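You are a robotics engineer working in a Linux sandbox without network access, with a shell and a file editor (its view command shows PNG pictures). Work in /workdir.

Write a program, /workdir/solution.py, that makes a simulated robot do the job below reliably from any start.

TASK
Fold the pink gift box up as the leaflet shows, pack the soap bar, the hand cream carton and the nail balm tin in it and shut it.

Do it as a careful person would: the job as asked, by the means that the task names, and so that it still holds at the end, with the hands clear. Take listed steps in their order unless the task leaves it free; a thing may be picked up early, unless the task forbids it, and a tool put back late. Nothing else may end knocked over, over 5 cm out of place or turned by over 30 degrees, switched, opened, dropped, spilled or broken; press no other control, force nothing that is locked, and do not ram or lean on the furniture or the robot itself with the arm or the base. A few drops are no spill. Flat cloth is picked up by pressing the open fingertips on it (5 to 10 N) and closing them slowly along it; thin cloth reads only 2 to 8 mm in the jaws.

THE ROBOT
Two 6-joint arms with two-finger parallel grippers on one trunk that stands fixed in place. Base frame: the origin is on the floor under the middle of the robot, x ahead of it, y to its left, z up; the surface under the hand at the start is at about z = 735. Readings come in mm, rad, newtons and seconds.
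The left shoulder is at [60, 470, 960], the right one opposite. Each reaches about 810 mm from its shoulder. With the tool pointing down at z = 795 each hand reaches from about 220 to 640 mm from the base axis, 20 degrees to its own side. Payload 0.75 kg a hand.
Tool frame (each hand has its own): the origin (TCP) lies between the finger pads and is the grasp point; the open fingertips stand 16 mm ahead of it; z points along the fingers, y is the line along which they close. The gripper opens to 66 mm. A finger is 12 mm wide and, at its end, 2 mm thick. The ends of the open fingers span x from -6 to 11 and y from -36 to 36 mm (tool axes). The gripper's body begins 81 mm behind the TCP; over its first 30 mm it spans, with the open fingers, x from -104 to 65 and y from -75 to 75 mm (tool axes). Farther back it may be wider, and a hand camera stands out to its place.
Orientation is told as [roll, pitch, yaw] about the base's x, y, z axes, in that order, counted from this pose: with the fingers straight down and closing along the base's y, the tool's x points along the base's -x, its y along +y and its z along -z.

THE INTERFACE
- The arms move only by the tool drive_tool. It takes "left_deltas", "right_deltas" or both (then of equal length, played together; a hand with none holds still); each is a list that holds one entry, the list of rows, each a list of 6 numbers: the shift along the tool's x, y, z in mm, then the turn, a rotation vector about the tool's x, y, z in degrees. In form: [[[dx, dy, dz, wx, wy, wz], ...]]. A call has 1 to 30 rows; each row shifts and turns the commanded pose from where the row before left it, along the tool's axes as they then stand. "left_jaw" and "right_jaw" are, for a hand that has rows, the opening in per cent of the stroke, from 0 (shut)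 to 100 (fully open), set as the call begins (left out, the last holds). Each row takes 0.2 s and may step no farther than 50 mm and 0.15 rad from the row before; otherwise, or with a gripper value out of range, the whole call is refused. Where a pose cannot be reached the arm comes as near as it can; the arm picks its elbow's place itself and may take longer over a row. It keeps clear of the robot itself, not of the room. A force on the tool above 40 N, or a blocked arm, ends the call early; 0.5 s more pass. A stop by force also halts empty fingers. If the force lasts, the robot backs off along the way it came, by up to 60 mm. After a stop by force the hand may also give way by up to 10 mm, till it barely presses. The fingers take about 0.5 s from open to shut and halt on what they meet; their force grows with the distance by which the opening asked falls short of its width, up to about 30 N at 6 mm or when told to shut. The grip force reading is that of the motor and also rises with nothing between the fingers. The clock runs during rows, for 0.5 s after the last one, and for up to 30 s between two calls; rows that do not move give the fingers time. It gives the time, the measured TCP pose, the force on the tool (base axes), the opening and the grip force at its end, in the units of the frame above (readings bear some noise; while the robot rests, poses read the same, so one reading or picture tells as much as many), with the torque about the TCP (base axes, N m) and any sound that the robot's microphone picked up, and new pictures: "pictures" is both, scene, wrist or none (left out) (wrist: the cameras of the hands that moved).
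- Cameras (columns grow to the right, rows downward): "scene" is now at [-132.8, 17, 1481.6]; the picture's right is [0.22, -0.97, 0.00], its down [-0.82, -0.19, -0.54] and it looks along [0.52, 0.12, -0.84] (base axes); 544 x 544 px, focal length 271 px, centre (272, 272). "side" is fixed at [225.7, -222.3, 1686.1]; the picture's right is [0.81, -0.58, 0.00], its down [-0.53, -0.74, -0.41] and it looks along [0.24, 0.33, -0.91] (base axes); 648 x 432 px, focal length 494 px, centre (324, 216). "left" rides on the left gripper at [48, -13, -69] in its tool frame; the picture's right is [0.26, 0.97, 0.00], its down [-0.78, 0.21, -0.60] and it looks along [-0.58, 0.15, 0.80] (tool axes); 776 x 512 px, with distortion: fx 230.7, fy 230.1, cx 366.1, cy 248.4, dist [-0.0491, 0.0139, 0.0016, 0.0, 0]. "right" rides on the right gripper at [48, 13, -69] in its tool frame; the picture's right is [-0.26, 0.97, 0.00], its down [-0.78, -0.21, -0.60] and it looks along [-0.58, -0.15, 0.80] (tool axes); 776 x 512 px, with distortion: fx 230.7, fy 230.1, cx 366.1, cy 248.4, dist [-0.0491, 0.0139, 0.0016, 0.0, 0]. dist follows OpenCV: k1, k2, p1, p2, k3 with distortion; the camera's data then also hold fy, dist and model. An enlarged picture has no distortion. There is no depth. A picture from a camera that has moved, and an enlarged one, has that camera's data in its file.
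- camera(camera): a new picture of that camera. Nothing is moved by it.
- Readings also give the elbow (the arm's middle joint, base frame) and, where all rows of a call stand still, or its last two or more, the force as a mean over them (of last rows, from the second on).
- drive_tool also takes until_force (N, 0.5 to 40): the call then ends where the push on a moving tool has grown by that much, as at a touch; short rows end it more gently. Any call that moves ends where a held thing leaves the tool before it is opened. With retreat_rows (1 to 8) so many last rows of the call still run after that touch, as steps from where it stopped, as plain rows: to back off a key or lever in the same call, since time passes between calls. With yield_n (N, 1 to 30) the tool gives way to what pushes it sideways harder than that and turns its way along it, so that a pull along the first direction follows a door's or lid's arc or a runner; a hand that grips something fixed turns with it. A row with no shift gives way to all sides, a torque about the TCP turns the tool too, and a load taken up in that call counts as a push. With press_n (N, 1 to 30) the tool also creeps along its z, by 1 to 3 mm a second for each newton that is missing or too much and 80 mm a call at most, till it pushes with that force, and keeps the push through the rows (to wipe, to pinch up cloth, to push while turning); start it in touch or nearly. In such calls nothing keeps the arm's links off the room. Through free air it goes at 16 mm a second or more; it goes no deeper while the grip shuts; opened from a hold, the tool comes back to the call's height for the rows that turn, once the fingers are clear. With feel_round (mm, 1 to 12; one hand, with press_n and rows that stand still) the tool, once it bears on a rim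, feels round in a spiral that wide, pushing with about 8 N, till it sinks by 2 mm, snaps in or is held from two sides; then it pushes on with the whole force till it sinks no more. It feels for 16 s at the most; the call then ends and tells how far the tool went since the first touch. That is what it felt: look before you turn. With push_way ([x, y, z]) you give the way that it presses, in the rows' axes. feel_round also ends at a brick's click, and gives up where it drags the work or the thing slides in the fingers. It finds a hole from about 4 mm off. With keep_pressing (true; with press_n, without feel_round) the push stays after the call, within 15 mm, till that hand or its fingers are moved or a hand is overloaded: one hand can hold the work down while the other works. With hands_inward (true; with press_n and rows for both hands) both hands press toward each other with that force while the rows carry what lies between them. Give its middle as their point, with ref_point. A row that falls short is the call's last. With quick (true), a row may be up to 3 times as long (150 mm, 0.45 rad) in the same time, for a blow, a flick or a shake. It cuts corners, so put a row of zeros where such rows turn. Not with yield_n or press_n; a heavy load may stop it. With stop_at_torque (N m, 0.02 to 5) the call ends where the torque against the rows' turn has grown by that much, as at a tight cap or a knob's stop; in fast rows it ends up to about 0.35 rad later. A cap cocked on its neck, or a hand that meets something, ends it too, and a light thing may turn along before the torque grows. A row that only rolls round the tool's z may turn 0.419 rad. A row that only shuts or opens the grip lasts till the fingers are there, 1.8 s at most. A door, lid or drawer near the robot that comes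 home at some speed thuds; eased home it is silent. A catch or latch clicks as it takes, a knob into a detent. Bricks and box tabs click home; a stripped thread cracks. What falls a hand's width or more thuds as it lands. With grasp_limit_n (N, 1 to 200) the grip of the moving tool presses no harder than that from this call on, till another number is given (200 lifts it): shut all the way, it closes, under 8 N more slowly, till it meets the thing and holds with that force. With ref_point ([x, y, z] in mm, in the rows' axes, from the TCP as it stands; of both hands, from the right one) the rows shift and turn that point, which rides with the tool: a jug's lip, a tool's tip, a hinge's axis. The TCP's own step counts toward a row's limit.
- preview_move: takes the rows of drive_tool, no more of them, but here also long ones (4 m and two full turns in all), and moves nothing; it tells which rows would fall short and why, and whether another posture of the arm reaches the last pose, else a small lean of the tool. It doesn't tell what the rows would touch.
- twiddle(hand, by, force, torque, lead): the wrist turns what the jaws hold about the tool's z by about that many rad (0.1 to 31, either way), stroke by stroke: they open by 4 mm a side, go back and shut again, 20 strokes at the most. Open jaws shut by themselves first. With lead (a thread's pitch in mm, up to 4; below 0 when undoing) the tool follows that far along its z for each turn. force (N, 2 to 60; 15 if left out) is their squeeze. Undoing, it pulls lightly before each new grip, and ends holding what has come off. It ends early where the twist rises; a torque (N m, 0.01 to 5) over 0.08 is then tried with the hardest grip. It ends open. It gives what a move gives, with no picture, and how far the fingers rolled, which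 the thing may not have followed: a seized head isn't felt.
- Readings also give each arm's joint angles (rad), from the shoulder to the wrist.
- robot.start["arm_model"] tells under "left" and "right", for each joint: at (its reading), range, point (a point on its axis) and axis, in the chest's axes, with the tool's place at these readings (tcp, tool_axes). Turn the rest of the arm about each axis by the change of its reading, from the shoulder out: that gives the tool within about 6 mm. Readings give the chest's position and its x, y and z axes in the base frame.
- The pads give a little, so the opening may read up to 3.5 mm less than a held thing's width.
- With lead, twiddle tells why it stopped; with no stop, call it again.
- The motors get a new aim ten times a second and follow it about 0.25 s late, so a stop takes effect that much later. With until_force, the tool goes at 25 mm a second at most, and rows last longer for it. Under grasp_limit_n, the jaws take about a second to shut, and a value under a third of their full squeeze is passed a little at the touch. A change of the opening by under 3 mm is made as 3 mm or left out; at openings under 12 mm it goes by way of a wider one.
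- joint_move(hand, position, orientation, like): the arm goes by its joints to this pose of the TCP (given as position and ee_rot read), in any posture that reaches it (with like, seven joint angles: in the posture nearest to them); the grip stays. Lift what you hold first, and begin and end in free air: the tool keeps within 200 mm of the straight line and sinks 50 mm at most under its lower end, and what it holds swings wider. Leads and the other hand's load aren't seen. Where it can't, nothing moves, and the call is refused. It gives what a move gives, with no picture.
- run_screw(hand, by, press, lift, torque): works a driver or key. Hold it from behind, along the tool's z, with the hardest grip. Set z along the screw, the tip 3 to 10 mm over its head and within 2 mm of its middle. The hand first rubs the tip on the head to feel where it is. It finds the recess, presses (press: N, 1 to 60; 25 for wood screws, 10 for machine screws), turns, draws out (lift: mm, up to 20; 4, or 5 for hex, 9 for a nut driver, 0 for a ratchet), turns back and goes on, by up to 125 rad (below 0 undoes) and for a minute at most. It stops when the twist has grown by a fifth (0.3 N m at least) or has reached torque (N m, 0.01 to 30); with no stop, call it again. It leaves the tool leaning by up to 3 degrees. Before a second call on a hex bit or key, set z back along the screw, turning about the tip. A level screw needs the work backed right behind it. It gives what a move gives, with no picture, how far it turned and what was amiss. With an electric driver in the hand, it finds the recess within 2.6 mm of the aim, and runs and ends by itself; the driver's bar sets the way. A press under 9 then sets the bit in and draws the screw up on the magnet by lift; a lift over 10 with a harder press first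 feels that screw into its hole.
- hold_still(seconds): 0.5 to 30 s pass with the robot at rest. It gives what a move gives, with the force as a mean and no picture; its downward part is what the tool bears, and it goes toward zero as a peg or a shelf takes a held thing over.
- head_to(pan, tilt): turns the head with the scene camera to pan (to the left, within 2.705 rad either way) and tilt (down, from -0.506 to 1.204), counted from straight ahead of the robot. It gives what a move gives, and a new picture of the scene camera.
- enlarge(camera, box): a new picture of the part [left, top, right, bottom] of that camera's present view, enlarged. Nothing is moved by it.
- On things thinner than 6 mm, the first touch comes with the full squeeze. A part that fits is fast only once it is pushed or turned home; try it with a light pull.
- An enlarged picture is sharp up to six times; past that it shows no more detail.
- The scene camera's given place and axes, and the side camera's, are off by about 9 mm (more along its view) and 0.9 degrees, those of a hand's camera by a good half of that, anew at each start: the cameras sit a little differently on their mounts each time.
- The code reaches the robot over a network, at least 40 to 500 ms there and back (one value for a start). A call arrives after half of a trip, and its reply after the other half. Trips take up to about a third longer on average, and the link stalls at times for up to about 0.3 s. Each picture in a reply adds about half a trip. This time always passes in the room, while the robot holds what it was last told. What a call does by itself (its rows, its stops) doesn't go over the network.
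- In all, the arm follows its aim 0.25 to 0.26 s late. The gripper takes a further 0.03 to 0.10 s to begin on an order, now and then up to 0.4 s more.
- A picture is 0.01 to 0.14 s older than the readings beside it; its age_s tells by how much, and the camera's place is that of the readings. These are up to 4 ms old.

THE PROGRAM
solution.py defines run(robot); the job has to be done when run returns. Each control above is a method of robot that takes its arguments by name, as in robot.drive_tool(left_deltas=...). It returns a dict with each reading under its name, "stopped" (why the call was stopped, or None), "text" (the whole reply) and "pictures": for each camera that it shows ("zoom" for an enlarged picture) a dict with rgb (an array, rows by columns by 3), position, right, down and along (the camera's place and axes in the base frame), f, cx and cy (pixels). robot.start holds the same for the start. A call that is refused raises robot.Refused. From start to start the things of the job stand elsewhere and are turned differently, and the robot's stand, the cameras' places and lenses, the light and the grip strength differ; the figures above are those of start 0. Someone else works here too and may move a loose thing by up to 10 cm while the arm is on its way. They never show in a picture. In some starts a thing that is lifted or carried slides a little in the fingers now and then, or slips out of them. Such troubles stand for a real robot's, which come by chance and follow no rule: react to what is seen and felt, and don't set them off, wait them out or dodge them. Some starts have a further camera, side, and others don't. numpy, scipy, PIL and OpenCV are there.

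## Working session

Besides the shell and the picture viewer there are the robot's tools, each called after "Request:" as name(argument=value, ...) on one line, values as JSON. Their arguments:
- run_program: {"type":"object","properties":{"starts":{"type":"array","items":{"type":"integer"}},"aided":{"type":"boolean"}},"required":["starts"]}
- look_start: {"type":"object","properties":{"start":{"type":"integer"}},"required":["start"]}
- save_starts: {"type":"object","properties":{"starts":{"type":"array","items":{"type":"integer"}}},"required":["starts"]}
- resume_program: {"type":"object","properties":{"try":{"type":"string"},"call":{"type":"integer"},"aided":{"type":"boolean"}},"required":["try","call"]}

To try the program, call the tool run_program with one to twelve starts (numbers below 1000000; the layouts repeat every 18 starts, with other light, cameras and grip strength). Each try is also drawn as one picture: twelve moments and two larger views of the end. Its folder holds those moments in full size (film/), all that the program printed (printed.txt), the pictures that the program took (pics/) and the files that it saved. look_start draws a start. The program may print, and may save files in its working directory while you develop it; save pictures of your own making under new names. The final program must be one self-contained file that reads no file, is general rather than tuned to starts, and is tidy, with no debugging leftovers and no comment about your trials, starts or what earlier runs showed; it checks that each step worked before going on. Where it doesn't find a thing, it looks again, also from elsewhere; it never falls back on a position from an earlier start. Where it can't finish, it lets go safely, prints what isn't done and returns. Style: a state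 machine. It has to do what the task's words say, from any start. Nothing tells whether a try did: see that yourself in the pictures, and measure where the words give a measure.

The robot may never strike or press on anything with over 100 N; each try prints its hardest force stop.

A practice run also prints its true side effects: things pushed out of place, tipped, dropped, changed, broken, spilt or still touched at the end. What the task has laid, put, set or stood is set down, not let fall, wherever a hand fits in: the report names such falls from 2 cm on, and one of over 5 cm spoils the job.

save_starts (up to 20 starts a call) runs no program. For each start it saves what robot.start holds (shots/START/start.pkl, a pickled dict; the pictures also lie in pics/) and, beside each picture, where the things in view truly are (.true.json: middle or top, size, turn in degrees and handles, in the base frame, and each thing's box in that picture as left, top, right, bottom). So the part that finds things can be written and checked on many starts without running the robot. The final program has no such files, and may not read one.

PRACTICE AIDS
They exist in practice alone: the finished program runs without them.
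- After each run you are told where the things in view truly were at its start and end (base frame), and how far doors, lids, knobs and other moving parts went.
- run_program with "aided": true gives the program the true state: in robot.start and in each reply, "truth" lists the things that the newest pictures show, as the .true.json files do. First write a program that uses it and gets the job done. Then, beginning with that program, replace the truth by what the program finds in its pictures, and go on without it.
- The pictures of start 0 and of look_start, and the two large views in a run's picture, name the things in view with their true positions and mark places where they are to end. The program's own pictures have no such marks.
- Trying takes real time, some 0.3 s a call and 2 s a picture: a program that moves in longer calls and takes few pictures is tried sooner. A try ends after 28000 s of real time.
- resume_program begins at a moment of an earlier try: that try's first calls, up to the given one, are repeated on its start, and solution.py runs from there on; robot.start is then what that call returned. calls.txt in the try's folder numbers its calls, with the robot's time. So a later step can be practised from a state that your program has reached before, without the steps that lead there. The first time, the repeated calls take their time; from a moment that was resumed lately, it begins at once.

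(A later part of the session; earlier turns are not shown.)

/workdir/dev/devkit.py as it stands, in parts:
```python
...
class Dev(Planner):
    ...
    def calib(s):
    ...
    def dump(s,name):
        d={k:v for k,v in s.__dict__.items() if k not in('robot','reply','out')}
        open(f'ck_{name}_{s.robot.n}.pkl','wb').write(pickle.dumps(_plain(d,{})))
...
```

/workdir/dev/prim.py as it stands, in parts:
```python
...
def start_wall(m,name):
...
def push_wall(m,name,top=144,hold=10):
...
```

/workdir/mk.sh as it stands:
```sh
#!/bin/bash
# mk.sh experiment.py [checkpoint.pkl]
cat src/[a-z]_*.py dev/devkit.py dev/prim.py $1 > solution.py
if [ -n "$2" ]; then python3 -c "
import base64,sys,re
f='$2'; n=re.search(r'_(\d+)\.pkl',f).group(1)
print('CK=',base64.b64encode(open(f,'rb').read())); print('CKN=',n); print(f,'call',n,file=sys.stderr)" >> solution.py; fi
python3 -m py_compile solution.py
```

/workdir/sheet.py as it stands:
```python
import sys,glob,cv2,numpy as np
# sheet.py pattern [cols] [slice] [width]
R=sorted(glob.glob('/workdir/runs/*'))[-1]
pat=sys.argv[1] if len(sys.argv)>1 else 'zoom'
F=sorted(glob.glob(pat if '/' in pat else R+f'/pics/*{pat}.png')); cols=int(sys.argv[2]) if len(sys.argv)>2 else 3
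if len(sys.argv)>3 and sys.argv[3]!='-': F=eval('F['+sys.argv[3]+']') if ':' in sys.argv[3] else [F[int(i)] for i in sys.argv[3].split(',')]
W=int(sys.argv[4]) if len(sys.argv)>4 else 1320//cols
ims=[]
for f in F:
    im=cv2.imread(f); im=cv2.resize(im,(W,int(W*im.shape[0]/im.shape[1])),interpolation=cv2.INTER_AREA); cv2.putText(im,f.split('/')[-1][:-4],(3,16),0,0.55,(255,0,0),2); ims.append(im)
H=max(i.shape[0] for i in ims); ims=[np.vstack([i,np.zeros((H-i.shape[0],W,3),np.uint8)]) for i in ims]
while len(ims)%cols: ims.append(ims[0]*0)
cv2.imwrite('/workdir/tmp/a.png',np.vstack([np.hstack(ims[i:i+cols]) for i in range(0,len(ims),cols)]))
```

```bash
cd /workdir && cut -c1-260 $(ls -d runs/*|tail -1)/out.txt | grep -v '^ '
```

```text
tip up left {'cost': 0.0, 'room': 25.7, 'pitch': 0.0, 'flip': -1.0, 's': -1.0, 'y': 0.0} q [1.  0.5 1.7 0.  1.  1. ] [1.  0.5 1.7 0.  1.  1.4]
clamped 0.8 20.1
dragged | moved [-1.1  1.8] -0.2 tilt 0 fro=90 rim=87 inn=92 bac=32 fla=51 lef=90 lfe=90 lbe=88 lw=86 rig=90 rfe=90 rbe=88 rw=85
tipped | moved [-0.1  0.5] -0.0 tilt 0 fro=90 rim=87 inn=92 bac=32 fla=51 lef=90 lfe=90 lbe=88 lw=86 rig=90 rfe=90 rbe=88 rw=85
push left {'cost': 2.1, 'room': 7.3, 'x': -45.0, 'back': 15.0, 'side': -30.0, 'yaw': 90.0} q [ 0.4  0.7  1.2  0.7  1.2 -1.1] [ 0.8  0.5  1.9  1.   0.6 -1.2]
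tuck right {'cost': 1.1, 'room': 13.9, 'x': 40.0, 'lean': 15.0, 'side': 0.0, 'yaw': 0.0, 'flare': -1.5} q [ 1.3  0.4  1.8 -0.3  0.8 -2. ] [ 1.2  0.6  1.6 -0.3  0.7 -2.1]
2.6185867982017452 [[ -0.  -95.9 108.6]
why: ranked 144 of 288
pin right {'cost': 1.9, 'room': 6.7, 'x': 86.0, 'y': -28.0, 'lean': 48.0, 'az': 180.0, 'yaw': 45.0} q [0.7 0.6 1.8 1.1 0.8 1.7] [0.7 0.6 1.8 1.2 0.8 1.6]
pinned [0.  0.3 5.7]
upright [-51.   66.2 145.2] [ 2.8  3.2 -1. ] [ 76.1 -24.2  53.5] [ 0.2 -0.1  6.6]
31 [-47.4  17.4 137.2] [ 3.4  2.  -0.6] [ 75.3 -24.8  53.6] [-0.6  0.   5.8]
46 [-45.8   5.8 124.6] [-1.2  3.2  7.3] [ 75.4 -24.9  53.4] [-0.4 -0.8  6.3]
slid [-43.6  24.4 100.2] [-2.5 -0.3  3.5] [ 75.4 -24.9  53.4] [-0.6 -0.6  6.4]
62 [-46.4  11.8  85.8] [-0.1  0.9  1.4] [104.9 -20.1  93.2] [-1.5  2.3 -2.1]
ready [-46.4  11.8  85.8] [-0.1  0.4  0.9] [  41.9 -100.2   76.5] [ 1.4 -1.2  1.3]
half [-46.4  11.8  85.8] [0.1 0.8 1.8] [ 40.  -69.4  66. ] [ 2.2 -1.6  0.7]
in [-46.4  11.8  85.8] [0.8 0.7 1.4] [ 41.7 -52.4  59.6] [ 2.2 -1.2  0.5]
76 [-45.5   6.7  72.4] [-0.   1.1  1.3] [ 41.7 -52.4  59.6] [ 2.1 -1.9  0.1]
off [-45.5   6.7  72.4] [-0.1 -0.1  1.4] [ 41.1 -77.2  70.9] [-2.6  1.3 -0.7]
shut [-43.6   6.5  61.1] [-0.8  1.   4.4] [ 41.1 -77.2  70.9] [-3.2  1.7 -1.1]
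pressed [-49.5   2.9  50.3] [0.8 0.7 1. ] [ 41.1 -77.2  70.9] [-2.2  2.7 -1.6]
free | moved [ 33.6 -79.1] 16.1 tilt 0 fro=90 rim=87 inn=92 bac=62 lid=25 fla=51 lef=90 lfe=90 lbe=88 lw=86 rig=90 rfe=90 rbe=89 rw=85
later | moved [0. 0.] 0.0 tilt 0 fro=90 rim=87 inn=92 bac=62 lid=25 fla=51 lef=90 lfe=90 lbe=88 lw=86 rig=90 rfe=90 rbe=89 rw=85
```

```bash
cd /workdir && grep '^ |' runs/030_start5/out.txt | cut -c1-200; ls runs/030_start5 runs/030_start5/pics | head -60; python3 sheet.py right 4 0:12 480
```

```text
 | ([337.0, 22.0, 736.0], -68.0, 0) fro=90 rim=87 inn=92 bac=87 lid=6 fla=51 lbe=89 lw=86 rig=90 rbe=90 rw=85
 | ([332.0, 22.0, 736.0], -66.0, 0) fro=90 rim=87 inn=92 bac=90 lid=26 fla=51 lbe=90 lw=86 rig=90 rbe=90 rw=85
 | ([332.0, 22.0, 736.0], -65.0, 0) fro=90 rim=87 bac=90 lid=36 fla=51 lef=90 lbe=90 lw=86 rig=90 rbe=90 rw=84
 | ([332.0, 22.0, 736.0], -65.0, 0) fro=90 rim=87 bac=90 lid=36 fla=51 lef=90 lbe=90 lw=86 rig=90 rbe=90 rw=84
 | ([276.0, -31.0, 736.0], -51.0, 0) rim=87 inn=92 bac=63 lid=20 fla=51 lef=90 lbe=88 lw=86 rig=90 rbe=89 rw=84
 | ([276.0, -31.0, 736.0], -51.0, 0) fro=90 rim=87 inn=92 bac=63 lid=20 fla=51 lef=90 lbe=88 lw=86 rig=90 rbe=89
 | ([276.0, -31.0, 736.0], -51.0, 0) fro=90 rim=87 inn=92 bac=63 lid=20 fla=51 lbe=88 lw=86 rig=90 rfe=90 rbe=89
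 | ([276.0, -31.0, 736.0], -51.0, 0) fro=90 rim=87 inn=92 bac=63 lid=20 fla=51 lbe=88 lw=86 rig=90 rfe=90 rbe=89
 | ([276.0, -31.0, 736.0], -51.0, 0) fro=90 rim=87 inn=92 bac=65 lid=20 lbe=88 lw=86 rig=90 rfe=90 rbe=89 rw=84
 | ([276.0, -31.0, 736.0], -51.0, 0) fro=90 rim=87 inn=92 bac=65 lid=20 fla=51 lbe=88 lw=86 rig=90 rfe=90 rbe=89
 | ([276.0, -32.0, 736.0], -51.0, 0) fro=90 rim=87 inn=92 bac=52 lid=40 fla=51 lbe=88 lw=86 rig=90 rfe=90 rbe=88
 | ([276.0, -36.0, 736.0], -51.0, 0) fro=90 rim=87 inn=92 bac=59 lid=27 lef=90 lbe=88 lw=86 rig=90 rfe=90 rbe=88
runs/030_start5:
calls.txt
ck_out_339.pkl
ck_ready_365.pkl
film
film.png
out.txt
pics
printed.txt
solution.py

runs/030_start5/pics:
382_zoom.json
382_zoom.png
390_zoom.json
390_zoom.png
393_zoom.json
393_zoom.png
405_right.json
405_right.png
407_right.json
407_right.png
409_right.json
409_right.png
411_right.json
411_right.png
415_right.json
415_right.png
421_right.json
421_right.png
423_right.json
423_right.png
425_right.json
425_right.png
427_right.json
427_right.png
429_right.json
429_right.png
431_right.json
431_right.png
433_right.json
433_right.png
435_zoom.json
435_zoom.png
437_zoom.json
437_zoom.png
```

View /workdir/tmp/a.png

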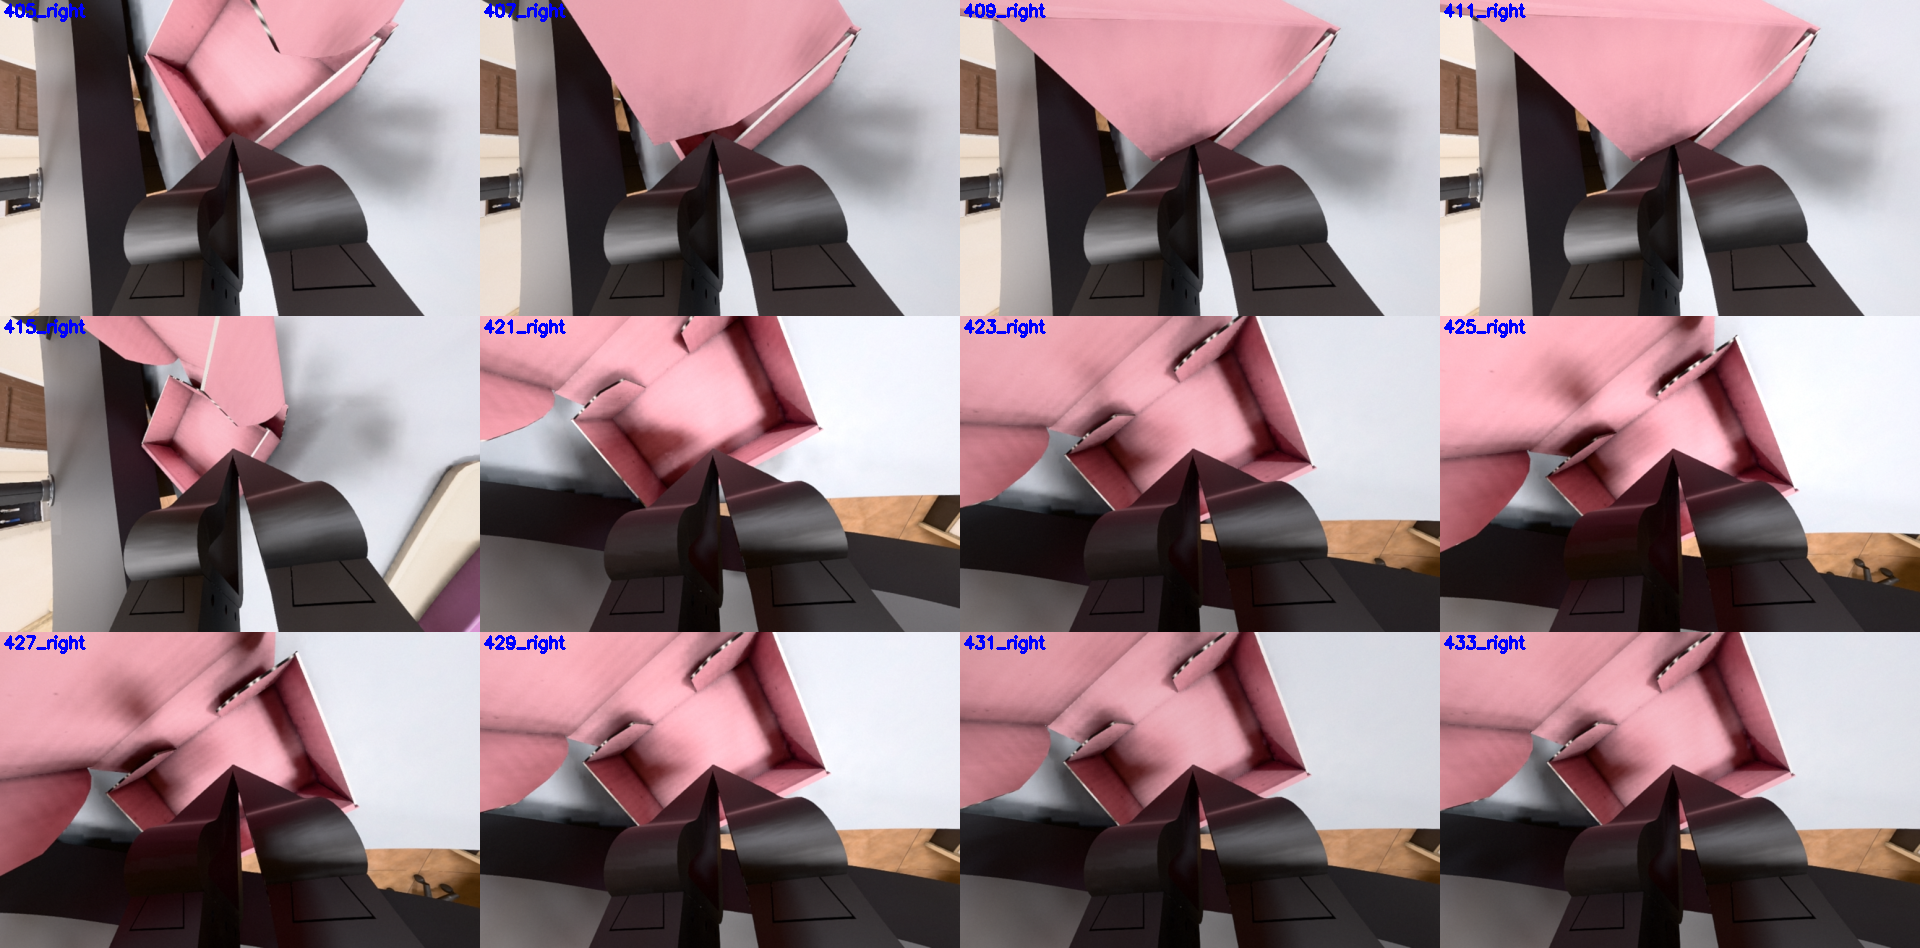

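```bash
cd /workdir && python3 -c "
import cv2,numpy as np
a=[cv2.imread(f'runs/030_start5/pics/{n}_right.png')[0:330,250:700] for n in (405,407,409,411)]
a=[cv2.resize(x,None,fx=2,fy=2,interpolation=cv2.INTER_CUBIC) for x in a]
cv2.imwrite('tmp/a.png',np.vstack([np.hstack(a[:2]),np.hstack(a[2:])]))"
```

```text
(no output)
```

View /workdir/tmp/a.png

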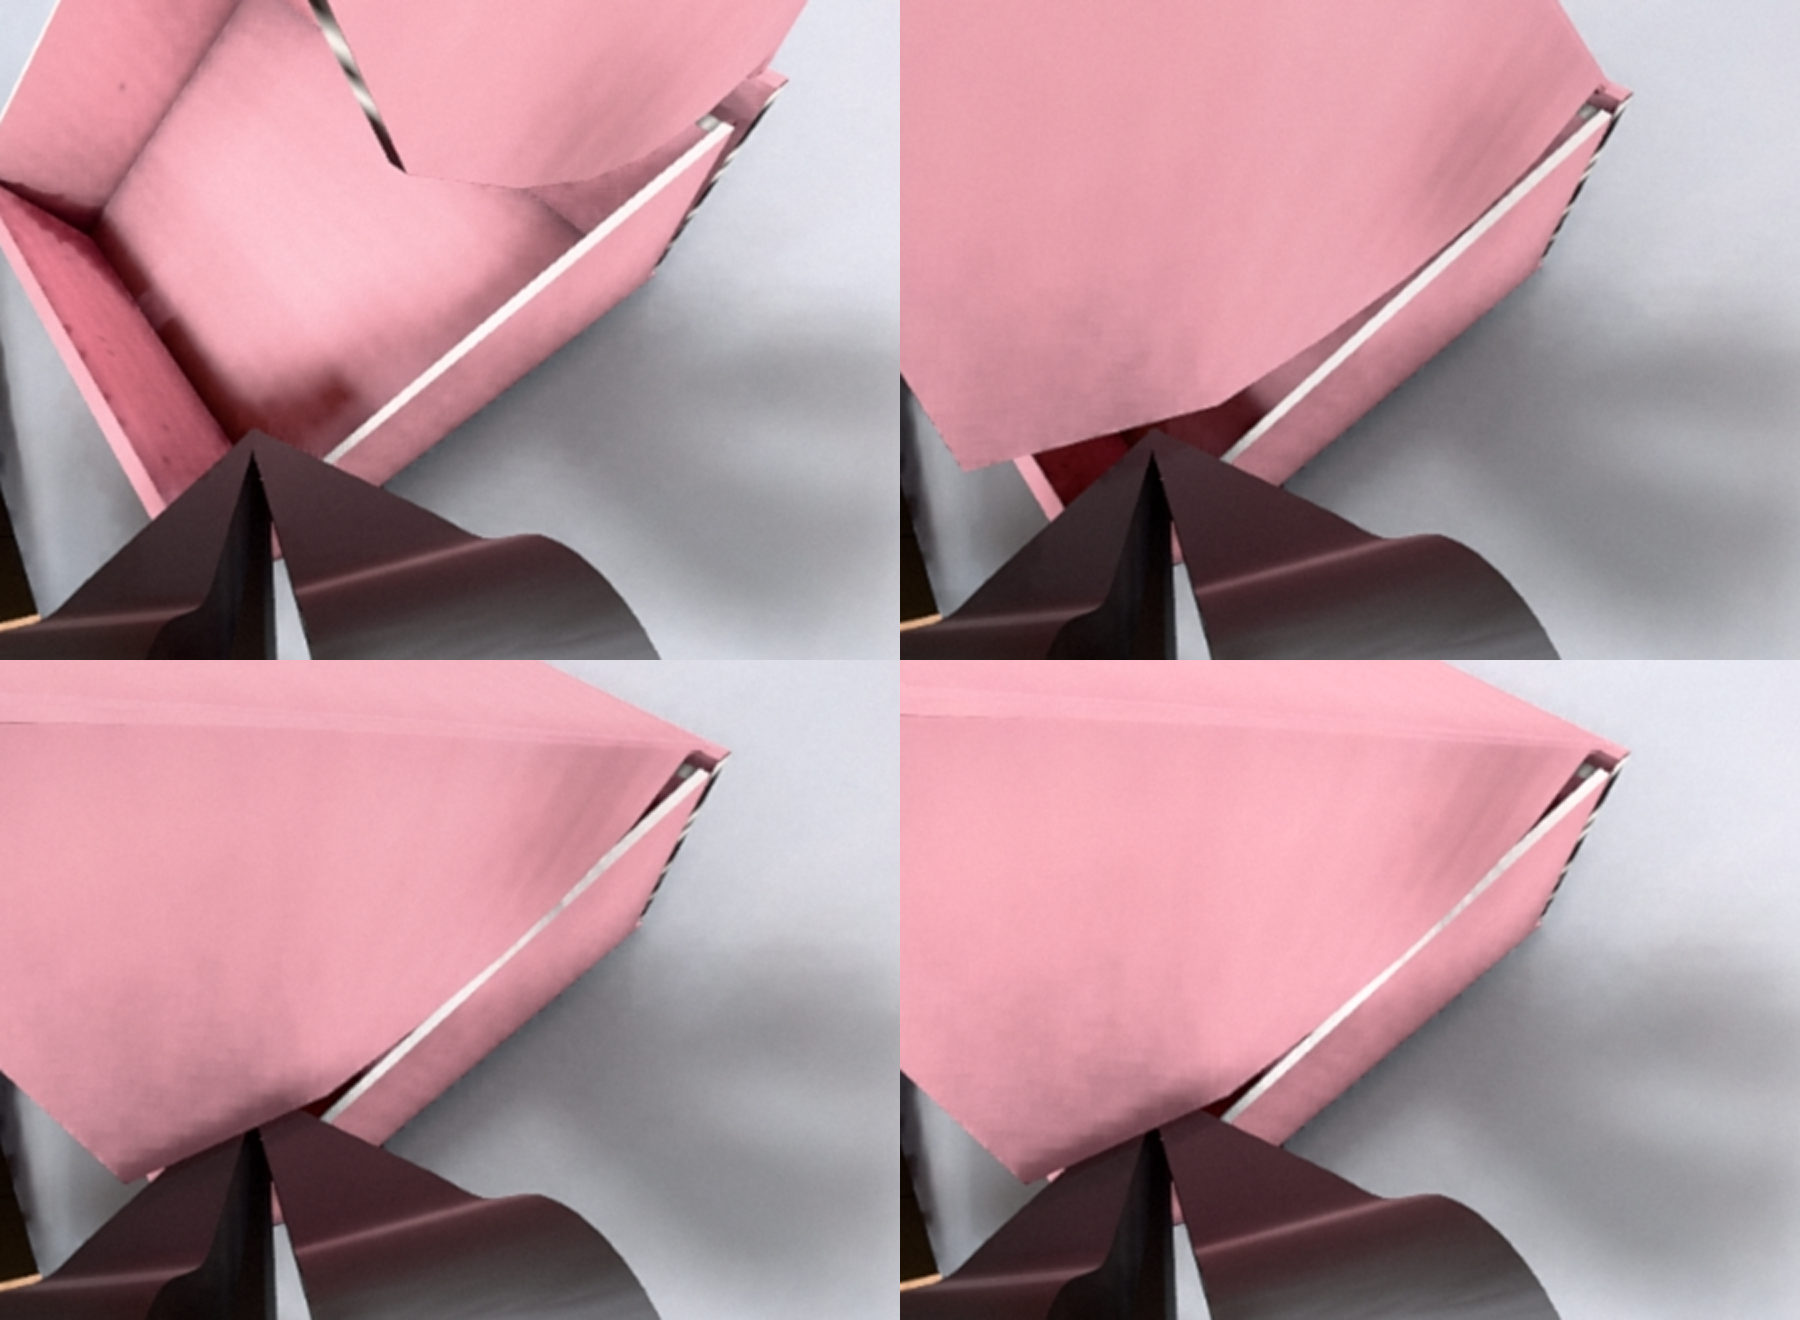

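```bash
cd /workdir && cat > dev/e24.py <<'E'
def run(robot):
    m=Dev(robot); m.calib(); m.dump('cal')
    for w in('left','right'):
        start_wall(m,w)
    for w in('left','right'):
        if m.carton.angles[w]>8: push_wall(m,w,hold=10 if w=='left' else 30)
    m.dump('walls')
E
./mk.sh dev/e24.py
```

```text
(no output)
```

Request:
run_program(starts=[3,9,14], aided=true)

```text
start 3: the program ran to its end; ended at 125 s after 59 calls; force stops 0; side effects: none; picture: runs/031_start3/film.png
truly, at the start (base frame, mm): pink gift box middle [337.0, 20.0, 736.0], turned -51.0 degrees; soap bar middle [641.0, -215.0, 749.0], turned 122.0 degrees; pink gift box inside top [338.0, 20.0, 737.0], turned -51.0 degrees; hand cream carton middle [562.0, -156.0, 749.0], turned -156.0 degrees; nail balm tin middle [561.0, -255.0, 748.0], turned 116.0 degrees; pink gift box back wall middle [404.0, 73.0, 736.0], turned to -0.0 degrees (shut 90.0, open 0.0); pink gift box left side middle [267.0, 107.0, 736.0], turned to -0.0 degrees (shut 90.0, open 0.0); pink gift box left back ear middle [334.0, 160.0, 736.0], turned to 0.0 degrees (shut 90.0, open 0.0); pink gift box front wall middle [270.0, -34.0, 736.0], turned to -0.0 degrees (shut 90.0, open 0.0); pink gift box lid middle [468.0, 124.0, 736.0], turned to -0.0 degrees (shut 90.0, open 0.0); pink gift box right side middle [407.0, -68.0, 736.0], turned to -0.0 degrees (shut 90.0, open 0.0); pink gift box right back ear middle [473.0, -14.0, 736.0], turned to 0.0 degrees (shut 90.0, open 0.0); pink gift box left front ear middle [200.0, 53.0, 736.0], turned to -0.0 degrees (shut 90.0, open 0.0); pink gift box wall top middle [248.0, -52.0, 736.0], turned to -0.0 degrees (shut 90.0, open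 0.0); pink gift box left lid wing middle [407.0, 206.0, 736.0], turned to 0.0 degrees (shut 90.0, open 0.0); pink gift box inner wall middle [226.0, -69.0, 736.0], turned to -0.0 degrees (shut 90.0, open 0.0)
truly, at the end (base frame, mm): pink gift box middle [345.0, 10.0, 736.0], turned -51.0 degrees; soap bar middle [641.0, -215.0, 749.0], turned 122.0 degrees; pink gift box inside top [346.0, 11.0, 737.0], turned -51.0 degrees; hand cream carton middle [562.0, -156.0, 749.0], turned -156.0 degrees; nail balm tin middle [561.0, -255.0, 748.0], turned 116.0 degrees; pink gift box right side middle [415.0, -77.0, 736.0], turned to 0.1 degrees (shut 90.0, open 0.0); pink gift box right back ear middle [481.0, -23.0, 736.0], turned to 0.0 degrees (shut 90.0, open 0.0); pink gift box right front ear middle [348.0, -131.0, 736.0], turned to 0.0 degrees (shut 90.0, open 0.0); pink gift box back wall middle [412.0, 64.0, 736.0], turned to 0.0 degrees (shut 90.0, open 0.0); pink gift box front wall middle [278.0, -43.0, 736.0], turned to 0.0 degrees (shut 90.0, open 0.0); pink gift box wall top middle [256.0, -61.0, 736.0], turned to -0.0 degrees (shut 90.0, open 0.0); pink gift box right lid wing middle [542.0, 38.0, 736.0], turned to 0.0 degrees (shut 90.0, open 0.0); pink gift box inner wall middle [234.0, -79.0, 736.0], turned to -0.0 degrees (shut 90.0, open 0.0); pink gift box lid middle [476.0, 115.0, 736.0], turned to -0.0 degrees (shut 90.0, open 0.0); gift goods tray middle [585.0, -202.0, 739.0], turned 116.0 degrees; pink gift box left side middle [275.0, 98.0, 738.0], turned to 5.1 degrees (shut 90.0, open 0.0)
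truly, parts that move: pink gift box back wall turns from 90 (shut) to 0 (open) degrees: -0 at the start, -0 to -0 on the way, 0 at the end; pink gift box left side turns from 90 (shut) to 0 (open) degrees: -0 at the start, -0 to 11.1 on the way, 5.1 at the end; pink gift box left back ear turns from 90 (shut) to 0 (open) degrees: 0 at the start, 0 to 0 on the way, 0 at the end; pink gift box front wall turns from 90 (shut) to 0 (open) degrees: -0 at the start, -0 to -0 on the way, 0 at the end; pink gift box lid turns from 90 (shut) to 0 (open) degrees: -0 at the start, -0 to -0 on the way, -0 at the end; pink gift box right side turns from 90 (shut) to 0 (open) degrees: -0 at the start, -0 to 0.1 on the way, 0.1 at the end; pink gift box right back ear turns from 90 (shut) to 0 (open) degrees: 0 at the start, 0 to 0 on the way, 0 at the end; pink gift box left front ear turns from 90 (shut) to 0 (open) degrees: -0 at the start, -0 to -0 on the way, 0 at the end

start 9: the program ran to its end; ended at 172 s after 79 calls; force stops 0; side effects: gift box is still touched; picture: runs/031_start9/film.png
truly, at the start (base frame, mm): pink gift box middle [354.0, 65.0, 736.0], turned -58.0 degrees; soap bar middle [428.0, -264.0, 749.0], turned -79.0 degrees; pink gift box inside top [355.0, 66.0, 737.0], turned -58.0 degrees; hand cream carton middle [480.0, -347.0, 749.0], turned 3.0 degrees; nail balm tin middle [518.0, -256.0, 748.0], turned -85.0 degrees; gift goods tray middle [476.0, -296.0, 739.0], turned -85.0 degrees; pink gift box right side middle [414.0, -30.0, 736.0], turned to -0.0 degrees (shut 90.0, open 0.0); pink gift box front wall middle [281.0, 20.0, 736.0], turned to -0.0 degrees (shut 90.0, open 0.0); pink gift box right front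 ear middle [340.0, -76.0, 736.0], turned to -0.0 degrees (shut 90.0, open 0.0); pink gift box wall top middle [257.0, 4.0, 736.0], turned to -0.0 degrees (shut 90.0, open 0.0); pink gift box inner wall middle [234.0, -10.0, 736.0], turned to -0.0 degrees (shut 90.0, open 0.0); pink gift box back wall middle [427.0, 111.0, 736.0], turned to -0.0 degrees (shut 90.0, open 0.0); pink gift box right back ear middle [485.0, 16.0, 736.0], turned to 0.0 degrees (shut 90.0, open 0.0); pink gift box left side middle [294.0, 160.0, 736.0], turned to -0.0 degrees (shut 90.0, open 0.0); pink gift box left front ear middle [221.0, 114.0, 736.0], turned to -0.0 degrees (shut 90.0, open 0.0); pink gift box left back ear middle [367.0, 205.0, 736.0], turned to 0.0 degrees (shut 90.0, open 0.0)
truly, at the end (base frame, mm): pink gift box middle [357.0, 62.0, 736.0], turned -58.0 degrees; soap bar middle [428.0, -264.0, 749.0], turned -79.0 degrees; pink gift box inside top [358.0, 62.0, 737.0], turned -58.0 degrees; hand cream carton middle [480.0, -347.0, 749.0], turned 3.0 degrees; nail balm tin middle [518.0, -256.0, 748.0], turned -85.0 degrees; pink gift box right side middle [416.0, -33.0, 736.0], turned to 0.4 degrees (shut 90.0, open 0.0); pink gift box right front ear middle [343.0, -79.0, 736.0], turned to 0.0 degrees (shut 90.0, open 0.0); pink gift box left side middle [310.0, 136.0, 762.0], turned to 85.6 degrees (shut 90.0, open 0.0); pink gift box front wall middle [284.0, 16.0, 736.0], turned to 0.0 degrees (shut 90.0, open 0.0); pink gift box wall top middle [260.0, 1.0, 736.0], turned to -0.0 degrees (shut 90.0, open 0.0); pink gift box left back ear middle [382.0, 181.0, 762.0], turned to -0.0 degrees (shut 90.0, open 0.0); pink gift box inner wall middle [236.0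, -13.0, 736.0], turned to -0.0 degrees (shut 90.0, open 0.0); pink gift box left front ear middle [237.0, 91.0, 762.0], turned to -0.0 degrees (shut 90.0, open 0.0); pink gift box right back ear middle [488.0, 12.0, 736.0], turned to 0.1 degrees (shut 90.0, open 0.0); pink gift box back wall middle [430.0, 107.0, 736.0], turned to 0.0 degrees (shut 90.0, open 0.0); pink gift box left lid wing middle [448.0, 239.0, 736.0], turned to 0.0 degrees (shut 90.0, open 0.0)
truly, parts that move: pink gift box right side turns from 90 (shut) to 0 (open) degrees: -0 at the start, -0 to 0.4 on the way, 0.4 at the end; pink gift box front wall turns from 90 (shut) to 0 (open) degrees: -0 at the start, -0 to -0 on the way, 0 at the end; pink gift box right front ear turns from 90 (shut) to 0 (open) degrees: -0 at the start, -0 to -0 on the way, 0 at the end; pink gift box wall top turns from 90 (shut) to 0 (open) degrees: -0 at the start, -0 to -0 on the way, -0 at the end; pink gift box inner wall turns from 90 (shut) to 0 (open) degrees: -0 at the start, -0 to -0 on the way, -0 at the end; pink gift box back wall turns from 90 (shut) to 0 (open) degrees: -0 at the start, -0 to -0 on the way, 0 at the end; pink gift box right back ear turns from 90 (shut) to 0 (open) degrees: 0 at the start, 0 to 0.1 on the way, 0.1 at the end; pink gift box left side turns from 90 (shut) to 0 (open) degrees: -0 at the start, -0 to 144.1 on the way, 85.6 at the end

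start 14: the program crashed; ended at 129 s after 49 calls; force stops 0; side effects: none; picture: runs/031_start14/film.png
truly, at the start (base frame, mm): pink gift box middle [280.0, -8.0, 736.0], turned -104.0 degrees; soap bar middle [442.0, -280.0, 749.0], turned 176.0 degrees; pink gift box inside top [281.0, -9.0, 737.0], turned -104.0 degrees; hand cream carton middle [348.0, -310.0, 749.0], turned -102.0 degrees; nail balm tin middle [427.0, -369.0, 748.0], turned 170.0 degrees; pink gift box back wall middle [363.0, -29.0, 736.0], turned to -0.0 degrees (shut 90.0, open 0.0); pink gift box left back ear middle [389.0, 80.0, 736.0], turned to 0.0 degrees (shut 90.0, open 0.0); pink gift box lid middle [443.0, -49.0, 736.0], turned to -0.0 degrees (shut 90.0, open 0.0); pink gift box left side middle [307.0, 100.0, 736.0], turned to -0.0 degrees (shut 90.0, open 0.0); pink gift box left lid wing middle [470.0, 50.0, 736.0], turned to 0.0 degrees (shut 90.0, open 0.0); pink gift box right back ear middle [336.0, -137.0, 736.0], turned to 0.0 degrees (shut 90.0, open 0.0); pink gift box right side middle [253.0, -117.0, 736.0], turned to -0.0 degrees (shut 90.0, open 0.0); pink gift box front wall middle [197.0, 12.0, 736.0], turned to -0.0 degrees (shut 90.0, open 0.0); pink gift box right lid wing middle [422.0, -148.0, 736.0], turned to 0.0 degrees (shut 90.0, open 0.0); pink gift box lid flap middle [518.0, -67.0, 736.0], turned to -0.0 degrees (shut 90.0, open 0.0); pink gift box left front ear middle [223.0, 121.0, 736.0], turned to -0.0 degrees (shut 90.0, open 0.0)
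truly, at the end (base frame, mm): pink gift box middle [281.0, -11.0, 736.0], turned -104.0 degrees; soap bar middle [442.0, -280.0, 749.0], turned 176.0 degrees; pink gift box inside top [282.0, -11.0, 737.0], turned -104.0 degrees; hand cream carton middle [348.0, -310.0, 749.0], turned -102.0 degrees; nail balm tin middle [427.0, -369.0, 748.0], turned 170.0 degrees; pink gift box left front ear middle [224.0, 119.0, 736.0], turned to 0.1 degrees (shut 90.0, open 0.0); pink gift box left side middle [308.0, 98.0, 736.0], turned to 0.1 degrees (shut 90.0, open 0.0); pink gift box left back ear middle [390.0, 77.0, 736.0], turned to 0.1 degrees (shut 90.0, open 0.0)
truly, parts that move: pink gift box back wall turns from 90 (shut) to 0 (open) degrees: -0 at the start, -0 to -0 on the way, 0 at the end; pink gift box left back ear turns from 90 (shut) to 0 (open) degrees: 0 at the start, 0 to 0.1 on the way, 0.1 at the end; pink gift box lid turns from 90 (shut) to 0 (open) degrees: -0 at the start, -0 to -0 on the way, -0 at the end; pink gift box left side turns from 90 (shut) to 0 (open) degrees: -0 at the start, -0 to 0.1 on the way, 0.1 at the end; pink gift box left lid wing turns from 90 (shut) to 0 (open) degrees: 0 at the start, 0 to 0 on the way, 0 at the end; pink gift box right back ear turns from 90 (shut) to 0 (open) degrees: 0 at the start, 0 to 0 on the way, 0 at the end; pink gift box right side turns from 90 (shut) to 0 (open) degrees: -0 at the start, -0 to -0 on the way, 0 at the end; pink gift box front wall turns from 90 (shut) to 0 (open) degrees: -0 at the start, -0 to -0 on the way, 0 at the end
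Traceback (most recent call last):
  File "solution.py", line 1379, in run
    start_wall(m,w)
    ~~~~~~~~~~^^^^^
  File "solution.py", line 984, in start_wall
    m.move(arm,P(2.5,61,2,10),free=True); log('hover')
    ~~~~~~^^^^^^^^^^^^^^^^^^^^^^^^^^^^^^
  File "solution.py", line 366, in move
    path = self.line(arm, poses, speed)
  File "solution.py", line 313, in line
    raise Trouble(f"the {arm.side} hand can't reach {np.round(end)}")
<run_path>.Trouble: the right hand can't reach [ 248. -120.  748.]
```

```bash
cd /workdir && for d in $(ls -d runs/*|tail -3); do echo $d; grep -E '^(up|started|top|wall) ' $d/out.txt | cut -c1-160; done
```

```text
runs/031_start14
up | ([280.0, -7.0, 736.0], -104.0, 0) 
started | moved [1.9 1. ] -0.3 tilt 0 
runs/031_start3
up | ([342.0, 14.0, 736.0], -51.0, 0) lef=5
started | moved [11.1 -0.6] 0.2 tilt 0 lef=5
up | ([344.0, 9.0, 736.0], -51.0, 0) lef=5
started | moved [0.3 1. ] -0.2 tilt 0 lef=5
runs/031_start9
up | ([357.0, 61.0, 736.0], -58.0, 0) lef=36
started | moved [5.9 0.1] 0.4 tilt 0 lef=16
up | ([356.0, 59.0, 736.0], -58.0, 0) lef=16
started | moved [-2.1  0.3] -0.5 tilt 0 lef=16
top | ([357.0, 62.0, 736.0], -58.0, 0) lef=144 lfe=-13 lbe=-13
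wall | moved [-0.2 -0.1] -0.0 tilt 0 lef=86
```

```bash
cd /workdir && for d in $(ls -d runs/*|tail -3); do echo $d; cut -c1-200 $d/out.txt | grep -vE '^(left|right) [0-9]' | head -42; done
```

```text
runs/031_start14
[-0.3 -0.3  0.2  0.6 -0.7 -1.5 -0.1 -0.2  0.3 -0.1  1.   0.1  0.1  0.4  1.   0.3  1.2  1.  -0.7  1.3  0.1 -0.2] [ 0.7 -1.1  2.   0.  -0.   0. ]
[-0.4  0.2  0.1  1.4 -0.5  0.3  0.1 -0.5  0.5  0.8  1.2 -0.1 -0.4 -0.1  0.   0.2  0.9  0.4 -0.2 -0.5  0.6 -0. ] [-1.4  2.   4.1  0.  -0.  -0. ]
left left {'cost': 0.7, 'room': 27.0, 'y': 0.0, 'pitch': 0.0, 'flip': 1.0} q [1.  0.6 1.7 0.  0.8 0.8] [ 1.1  0.9  1.2 -0.3  1.5  1.1]
hover [-81.8  -4.7  10.9] [-143.4   -4.8   13.8] [-2.5 -1.4  0.2] 60.8 0.1
inner [-79.4  -1.7   3.5] [-141.    -1.9    5.9] [-1.4 -1.1 10.3] 60.8 0.1
outer [-83.5  -4.1   6.3] [-145.4   -4.5    2. ] [1.  1.2 2.1] 61.2 0.9
level -1.0975130941909594
slid [-82.2   7.7   5.1] [-145.3    5.7    1.5] [-10.4  -8.7  15.8] 62.4 4.4
slid [-81.8   8.5   5.2] [-145.3    6.     1.8] [-12.7  -9.7  18.2] 62.8 5.2
slid [-81.8   8.6   4.7] [-145.8    5.6    1.6] [-13.5 -11.7  18.1] 63.2 6.0
slid [-81.    9.3   4.7] [-145.3    5.8    1.8] [-16.5 -11.9  19.1] 63.6 7.0
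level [-78.2  -4.3   3.9] [-140.2   -4.7    2.4] [2.  0.8 3.9] 61.2 0.6
closed [-80.8  -4.    3.9] [-139.    -4.3    2.5] [ 1.   1.5 -0.2] 57.3 0.6
8 [-79.5   5.4   4. ] [-136.4    5.4   12. ] [-5.1 -3.5 16. ] 56.6 0.0
30 [-79.4   5.2   3.8] [-125.4    5.3   30.5] [-2.3 -2.9 14.3] 52.3 0.1
up | ([280.0, -7.0, 736.0], -104.0, 0) 
started | moved [1.9 1. ] -0.3 tilt 0 
right right {'cost': 3.7, 'room': 12.9, 'y': 0.0, 'pitch': -24.0, 'flip': 1.0} q [-2.2  0.5  1.8 -2.4  1.9  2.5] [-2.2  0.9  1.3 -2.6  1.4  1.8]
runs/031_start3
[ 0.   0.2 -0.2 -0.4  0.2 -1.2  0.2  0.   0.2 -0.3 -0.2 -0.  -0.1  0.4  0.9  0.3  1.1  0.1 -0.4  0.5  0.9  0. ] [ 1.8 -0.6  1.9 -0.  -0.   0. ]
skip right -10 90 120 None
skip right 0 130 100 None
[ 0.5  0.3 -0.4 -2.2  1.4  0.8  1.   0.4  0.7 -0.1  0.6  0.1  0.3  0.2  0.5  0.4  1.   0.2 -0.   0.6  0.5  0.2] [-0.2  0.2  3.4  0.  -0.  -0. ]
left left {'cost': 0.9, 'room': 13.3, 'y': 0.0, 'pitch': -12.0, 'flip': 1.0} q [1.  0.5 1.9 0.3 0.7 1.4] [0.9 0.9 1.2 0.2 1.5 1.6]
hover [-81.3   1.   10.2] [-143.1    0.9   12.7] [-1.9 -0.8  2.1] 61.0 0.0
inner [-78.3   0.3   3.6] [-139.8    0.4    5.5] [-3.8 -0.   8.3] 60.7 0.1
outer [-84.8   0.6   5.8] [-146.6    0.8    1.8] [1.9 0.6 4.5] 61.0 1.2
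level -1.2813618337912063
slid [-79.1   0.9   5. ] [-142.5    0.7    1.5] [-13.9   1.4  14.2] 62.6 5.7
slid [-77.8   0.7   4.6] [-141.6    0.6    1.5] [-15.8   2.9  18. ] 63.0 6.5
slid [-71.9   0.7   5.7] [-134.5    0.4    1.9] [-8.1  0.2  8.4] 61.9 2.7
level [-71.3   1.3   2.8] [-133.3    1.2    1.2] [-6.7  0.5 10.9] 61.2 0.7
closed [-72.1   1.    3.1] [-132.9    1.     1.7] [-6.5  0.6 10.9] 59.9 8.9
8 [-69.6   0.5   3.6] [-128.8    1.    11.7] [-6.3  0.2 15.7] 58.9 5.6
30 [-70.7   0.7   3.4] [-117.     0.8   30.2] [-4.2 -0.6 12.6] 52.6 0.0
up | ([342.0, 14.0, 736.0], -51.0, 0) lef=5
started | moved [11.1 -0.6] 0.2 tilt 0 lef=5
right right {'cost': 1.1, 'room': 27.0, 'y': 0.0, 'pitch': 12.0, 'flip': -1.0} q [0.8 0.7 1.5 0.1 0.7 0.2] [ 1.1  0.9  1.3 -0.6  1.   0.7]
hover [83.6  0.1  8.1] [145.4   0.1  11. ] [ 0.9 -3.3  1.2] 61.0 0.1
inner [82.4  1.8  3.5] [144.    2.    6.4] [ 1.  -2.4  9.9] 60.8 0.1
outer [85.  -1.5  6. ] [146.7  -1.7   1.8] [-0.5  0.9  1.8] 61.0 0.1
level -1.231345414566169
slid [84.4  0.2  6.2] [146.5  -1.4   1.9] [ 5.2 -7.8 10.1] 61.4 1.1
slid [84.6  0.8  6.7] [146.9  -1.1   2.3] [ 5.3 -7.6  9.2] 61.6 1.6
slid [84.3  1.   6.2] [146.6  -1.2   2.1] [ 5.2 -8.8 11. ] 61.6 1.8
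slid [83.5  1.4  6.1] [145.9  -1.2   2. ] [  5.6 -10.1  11.7] 61.7 2.8
level [84.9 -1.4  3.6] [146.8  -2.5   1.9] [-0.6  4.6  4. ] 61.0 0.1
closed [85.8 -1.2  4.6] [143.7  -2.1   3. ] [-0.7  4.2  2.2] 57.1 0.3
8 [84.1 -1.4  4. ] [141.1  -1.5  11.9] [ 0.1 -7.1 15.8] 56.7 0.0
30 [83.6 -1.7  3.5] [129.9  -1.4  30.4] [ 1.1 -5.8 13.3] 52.7 0.1
up | ([344.0, 9.0, 736.0], -51.0, 0) lef=5
started | moved [0.3 1. ] -0.2 tilt 0 lef=5
runs/031_start9
[-0.3  0.1  0.1  0.2 -0.3 -1.5  0.  -0.3  0.2 -1.8  1.5  0.  -0.3 -0.1  1.7 -0.   0.9  0.2 -0.9  0.1  0.5  0. ] [ 0.3 -1.2  1.3  0.  -0.  -0. ]
skip right -10 90 120 None
skip right 0 130 100 None
[-0.2  0.1 -0.6  0.9 -0.7 -0.8  0.1 -0.6  0.5  1.2  3.  -0.   0.1  0.2 -0.  -0.9 -0.6  1.   0.3  0.2  0.9 -0.5] [-0.2  0.7  2.7  0.   0.  -0. ]
left left {'cost': 0.1, 'room': 27.0, 'y': 0.0, 'pitch': 0.0, 'flip': 1.0} q [ 0.9  0.5  2.  -0.   0.7  1.5] [ 0.9  0.8  1.4 -0.1  1.5  1.6]
hover [-81.   -5.3  10.8] [-142.8   -5.1   13.5] [-1.8 -0.4  0.7] 61.0 0.0
inner [-79.   -5.    3.5] [-140.3   -4.8    5.5] [-1.1 -0.6  5.5] 60.5 0.0
outer [-85.1  -4.9   5.6] [-147.2   -4.8    1.6] [ 1.5 -0.   2.4] 61.3 0.8
level -1.402509798300283
slid [-77.9  -4.6   5.7] [-141.3   -4.5    1.8] [-10.3  -0.4  13.5] 62.7 3.6
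slid [-74.8  -4.2   5.5] [-137.9   -4.1    1.6] [-10.1  -0.7  11.7] 62.4 3.4
slid [-73.1  -4.1   5.2] [-137.2   -4.     1.4] [-12.8  -0.1  18.2] 63.3 5.3
slid [-72.9   5.6   4.5] [-137.5    5.8    1.3] [-15.9  -1.3  18.7] 63.8 6.5
level [-73.8  -4.5   2.4] [-136.9   -4.3    1. ] [-9.7 -0.9 18. ] 62.2 2.1
closed [-73.3  -4.2   2.7] [-133.8   -4.2    1.1] [-7.9  1.2 17.2] 59.6 6.0
8 [-70.8  -4.5   3.5] [-130.5   -4.4   11.8] [-7.8 -0.3 18.1] 59.4 5.3
30 [-72.1  -4.    3.7] [-121.5   -3.9   32.4] [-6.8 -0.3 17.9] 56.3 5.9
up | ([357.0, 61.0, 736.0], -58.0, 0) lef=36
started | moved [5.9 0.1] 0.4 tilt 0 lef=16
right right {'cost': 2.2, 'room': 17.3, 'y': -30.0, 'pitch': 12.0, 'flip': 1.0} q [ 0.9  0.7  1.4 -0.1  0.8 -2.7] [ 1.1  1.   1.1 -0.6  1.3 -2.4]
hover [ 83.9 -31.1   7.2] [145.7 -31.3  10.2] [ 1.3 -1.8  0.7] 61.0 0.2
inner [ 82.7 -27.8   3.9] [144.  -27.3   6.9] [ 2.8 -5.1 11.7] 60.5 0.0
outer [ 84.8 -29.7   5.9] [146.4 -29.1   1.9] [-1.   4.2  0. ] 60.8 0.2
level -1.4548907196104004
slid [ 83.4 -28.2   5.6] [145.7 -29.5   1.6] [ 4.6 -8.6 10.1] 61.6 1.1
slid [ 81.5 -27.7   4.7] [143.8 -28.9   0.7] [ 4.9 -7.2  7.6] 61.6 1.4
slid [ 79.9 -25.8   6.1] [142.5 -27.3   2. ] [ 5.5 -8.5 10.8] 61.9 2.0
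slid [ 79.2 -26.2   5.5] [141.8 -27.6   1.5] [ 6.1 -7.7  9.9] 61.9 1.9
level [ 80.3 -28.5   3.6] [142.1 -29.6   1.8] [0.6 2.4 4.7] 61.0 0.0
closed [ 82.2 -29.    3.2] [141.  -29.6   1.7] [-1.9  2.4  4.2] 58.0 1.4
8 [ 80.3 -29.4   3. ] [136.9 -29.8  11. ] [ 2.9 -4.8 16.8] 56.3 0.0
30 [ 81.4 -29.4   3.7] [126.8 -29.5  30.4] [ 1.3 -3.5 14.1] 51.8 0.0
up | ([356.0, 59.0, 736.0], -58.0, 0) lef=16
started | moved [-2.1  0.3] -0.5 tilt 0 lef=16
planning 0.3 0.5 cost 1.778683720458451
pin right {'cost': 0.1, 'room': 24.1, 'x': 60.0, 'y': -35.0, 'lean': 15.0, 'az': 120.0, 'yaw': 315.0} q [ 1.   0.8  1.4 -0.   0.7 -1.9] [ 1.   0.8  1.4 -0.   0.7 -1.9]
pinned [-1.2 -1.9 13.9]
held | moved [-0. -0.] 0.1 tilt 0 lef=16
left left {'cost': 1.7, 'room': 27.0, 'y': 0.0, 'lean': 32.0, 'skew': -40.0, 'twist': 0.0, 'flip': 1.0, 'ramp': 28.7} q [0.6 0.4 2.3 1.2 0.5 0.2] [0.7 0.5 1.9 1.  0.6 0.6]
apart [38.1]
[-7.2  1.   4.6]
top | ([357.0, 62.0, 736.0], -58.0, 0) lef=144 lfe=-13 lbe=-13
```

```bash
cd /workdir && cat sheet.py; ls runs/031_start3/pics runs/031_start9/pics | grep png | tr '\n' ' '
```

```text
import sys,glob,cv2,numpy as np
# sheet.py pattern [cols] [slice] [width]
R=sorted(glob.glob('/workdir/runs/*'))[-1]
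pat=sys.argv[1] if len(sys.argv)>1 else 'zoom'
F=sorted(glob.glob(pat if '/' in pat else R+f'/pics/*{pat}.png')); cols=int(sys.argv[2]) if len(sys.argv)>2 else 3
if len(sys.argv)>3 and sys.argv[3]!='-': F=eval('F['+sys.argv[3]+']') if ':' in sys.argv[3] else [F[int(i)] for i in sys.argv[3].split(',')]
W=int(sys.argv[4]) if len(sys.argv)>4 else 1320//cols
ims=[]
for f in F:
    im=cv2.imread(f); im=cv2.resize(im,(W,int(W*im.shape[0]/im.shape[1])),interpolation=cv2.INTER_AREA); cv2.putText(im,f.split('/')[-1][:-4],(3,16),0,0.55,(255,0,0),2); ims.append(im)
H=max(i.shape[0] for i in ims); ims=[np.vstack([i,np.zeros((H-i.shape[0],W,3),np.uint8)]) for i in ims]
while len(ims)%cols: ims.append(ims[0]*0)
cv2.imwrite('/workdir/tmp/a.png',np.vstack([np.hstack(ims[i:i+cols]) for i in range(0,len(ims),cols)]))
000_left.png 000_right.png 000_scene.png 000_side.png 004_left.png 007_left.png 010_left.png 013_left.png 015_left.png 018_left.png 023_right.png 025_right.png 028_right.png 030_right.png 048_left.png 053_zoom.png 072_right.png 077_zoom.png 000_left.png 000_right.png 000_scene.png 000_side.png 006_left.png 008_left.png 011_left.png 014_left.png 016_left.png 019_left.png 025_right.png 027_right.png 030_right.png 033_right.png 052_left.png 057_zoom.png 078_right.png 083_zoom.png 089_zoom.png 099_left.png 102_zoom.png 
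```

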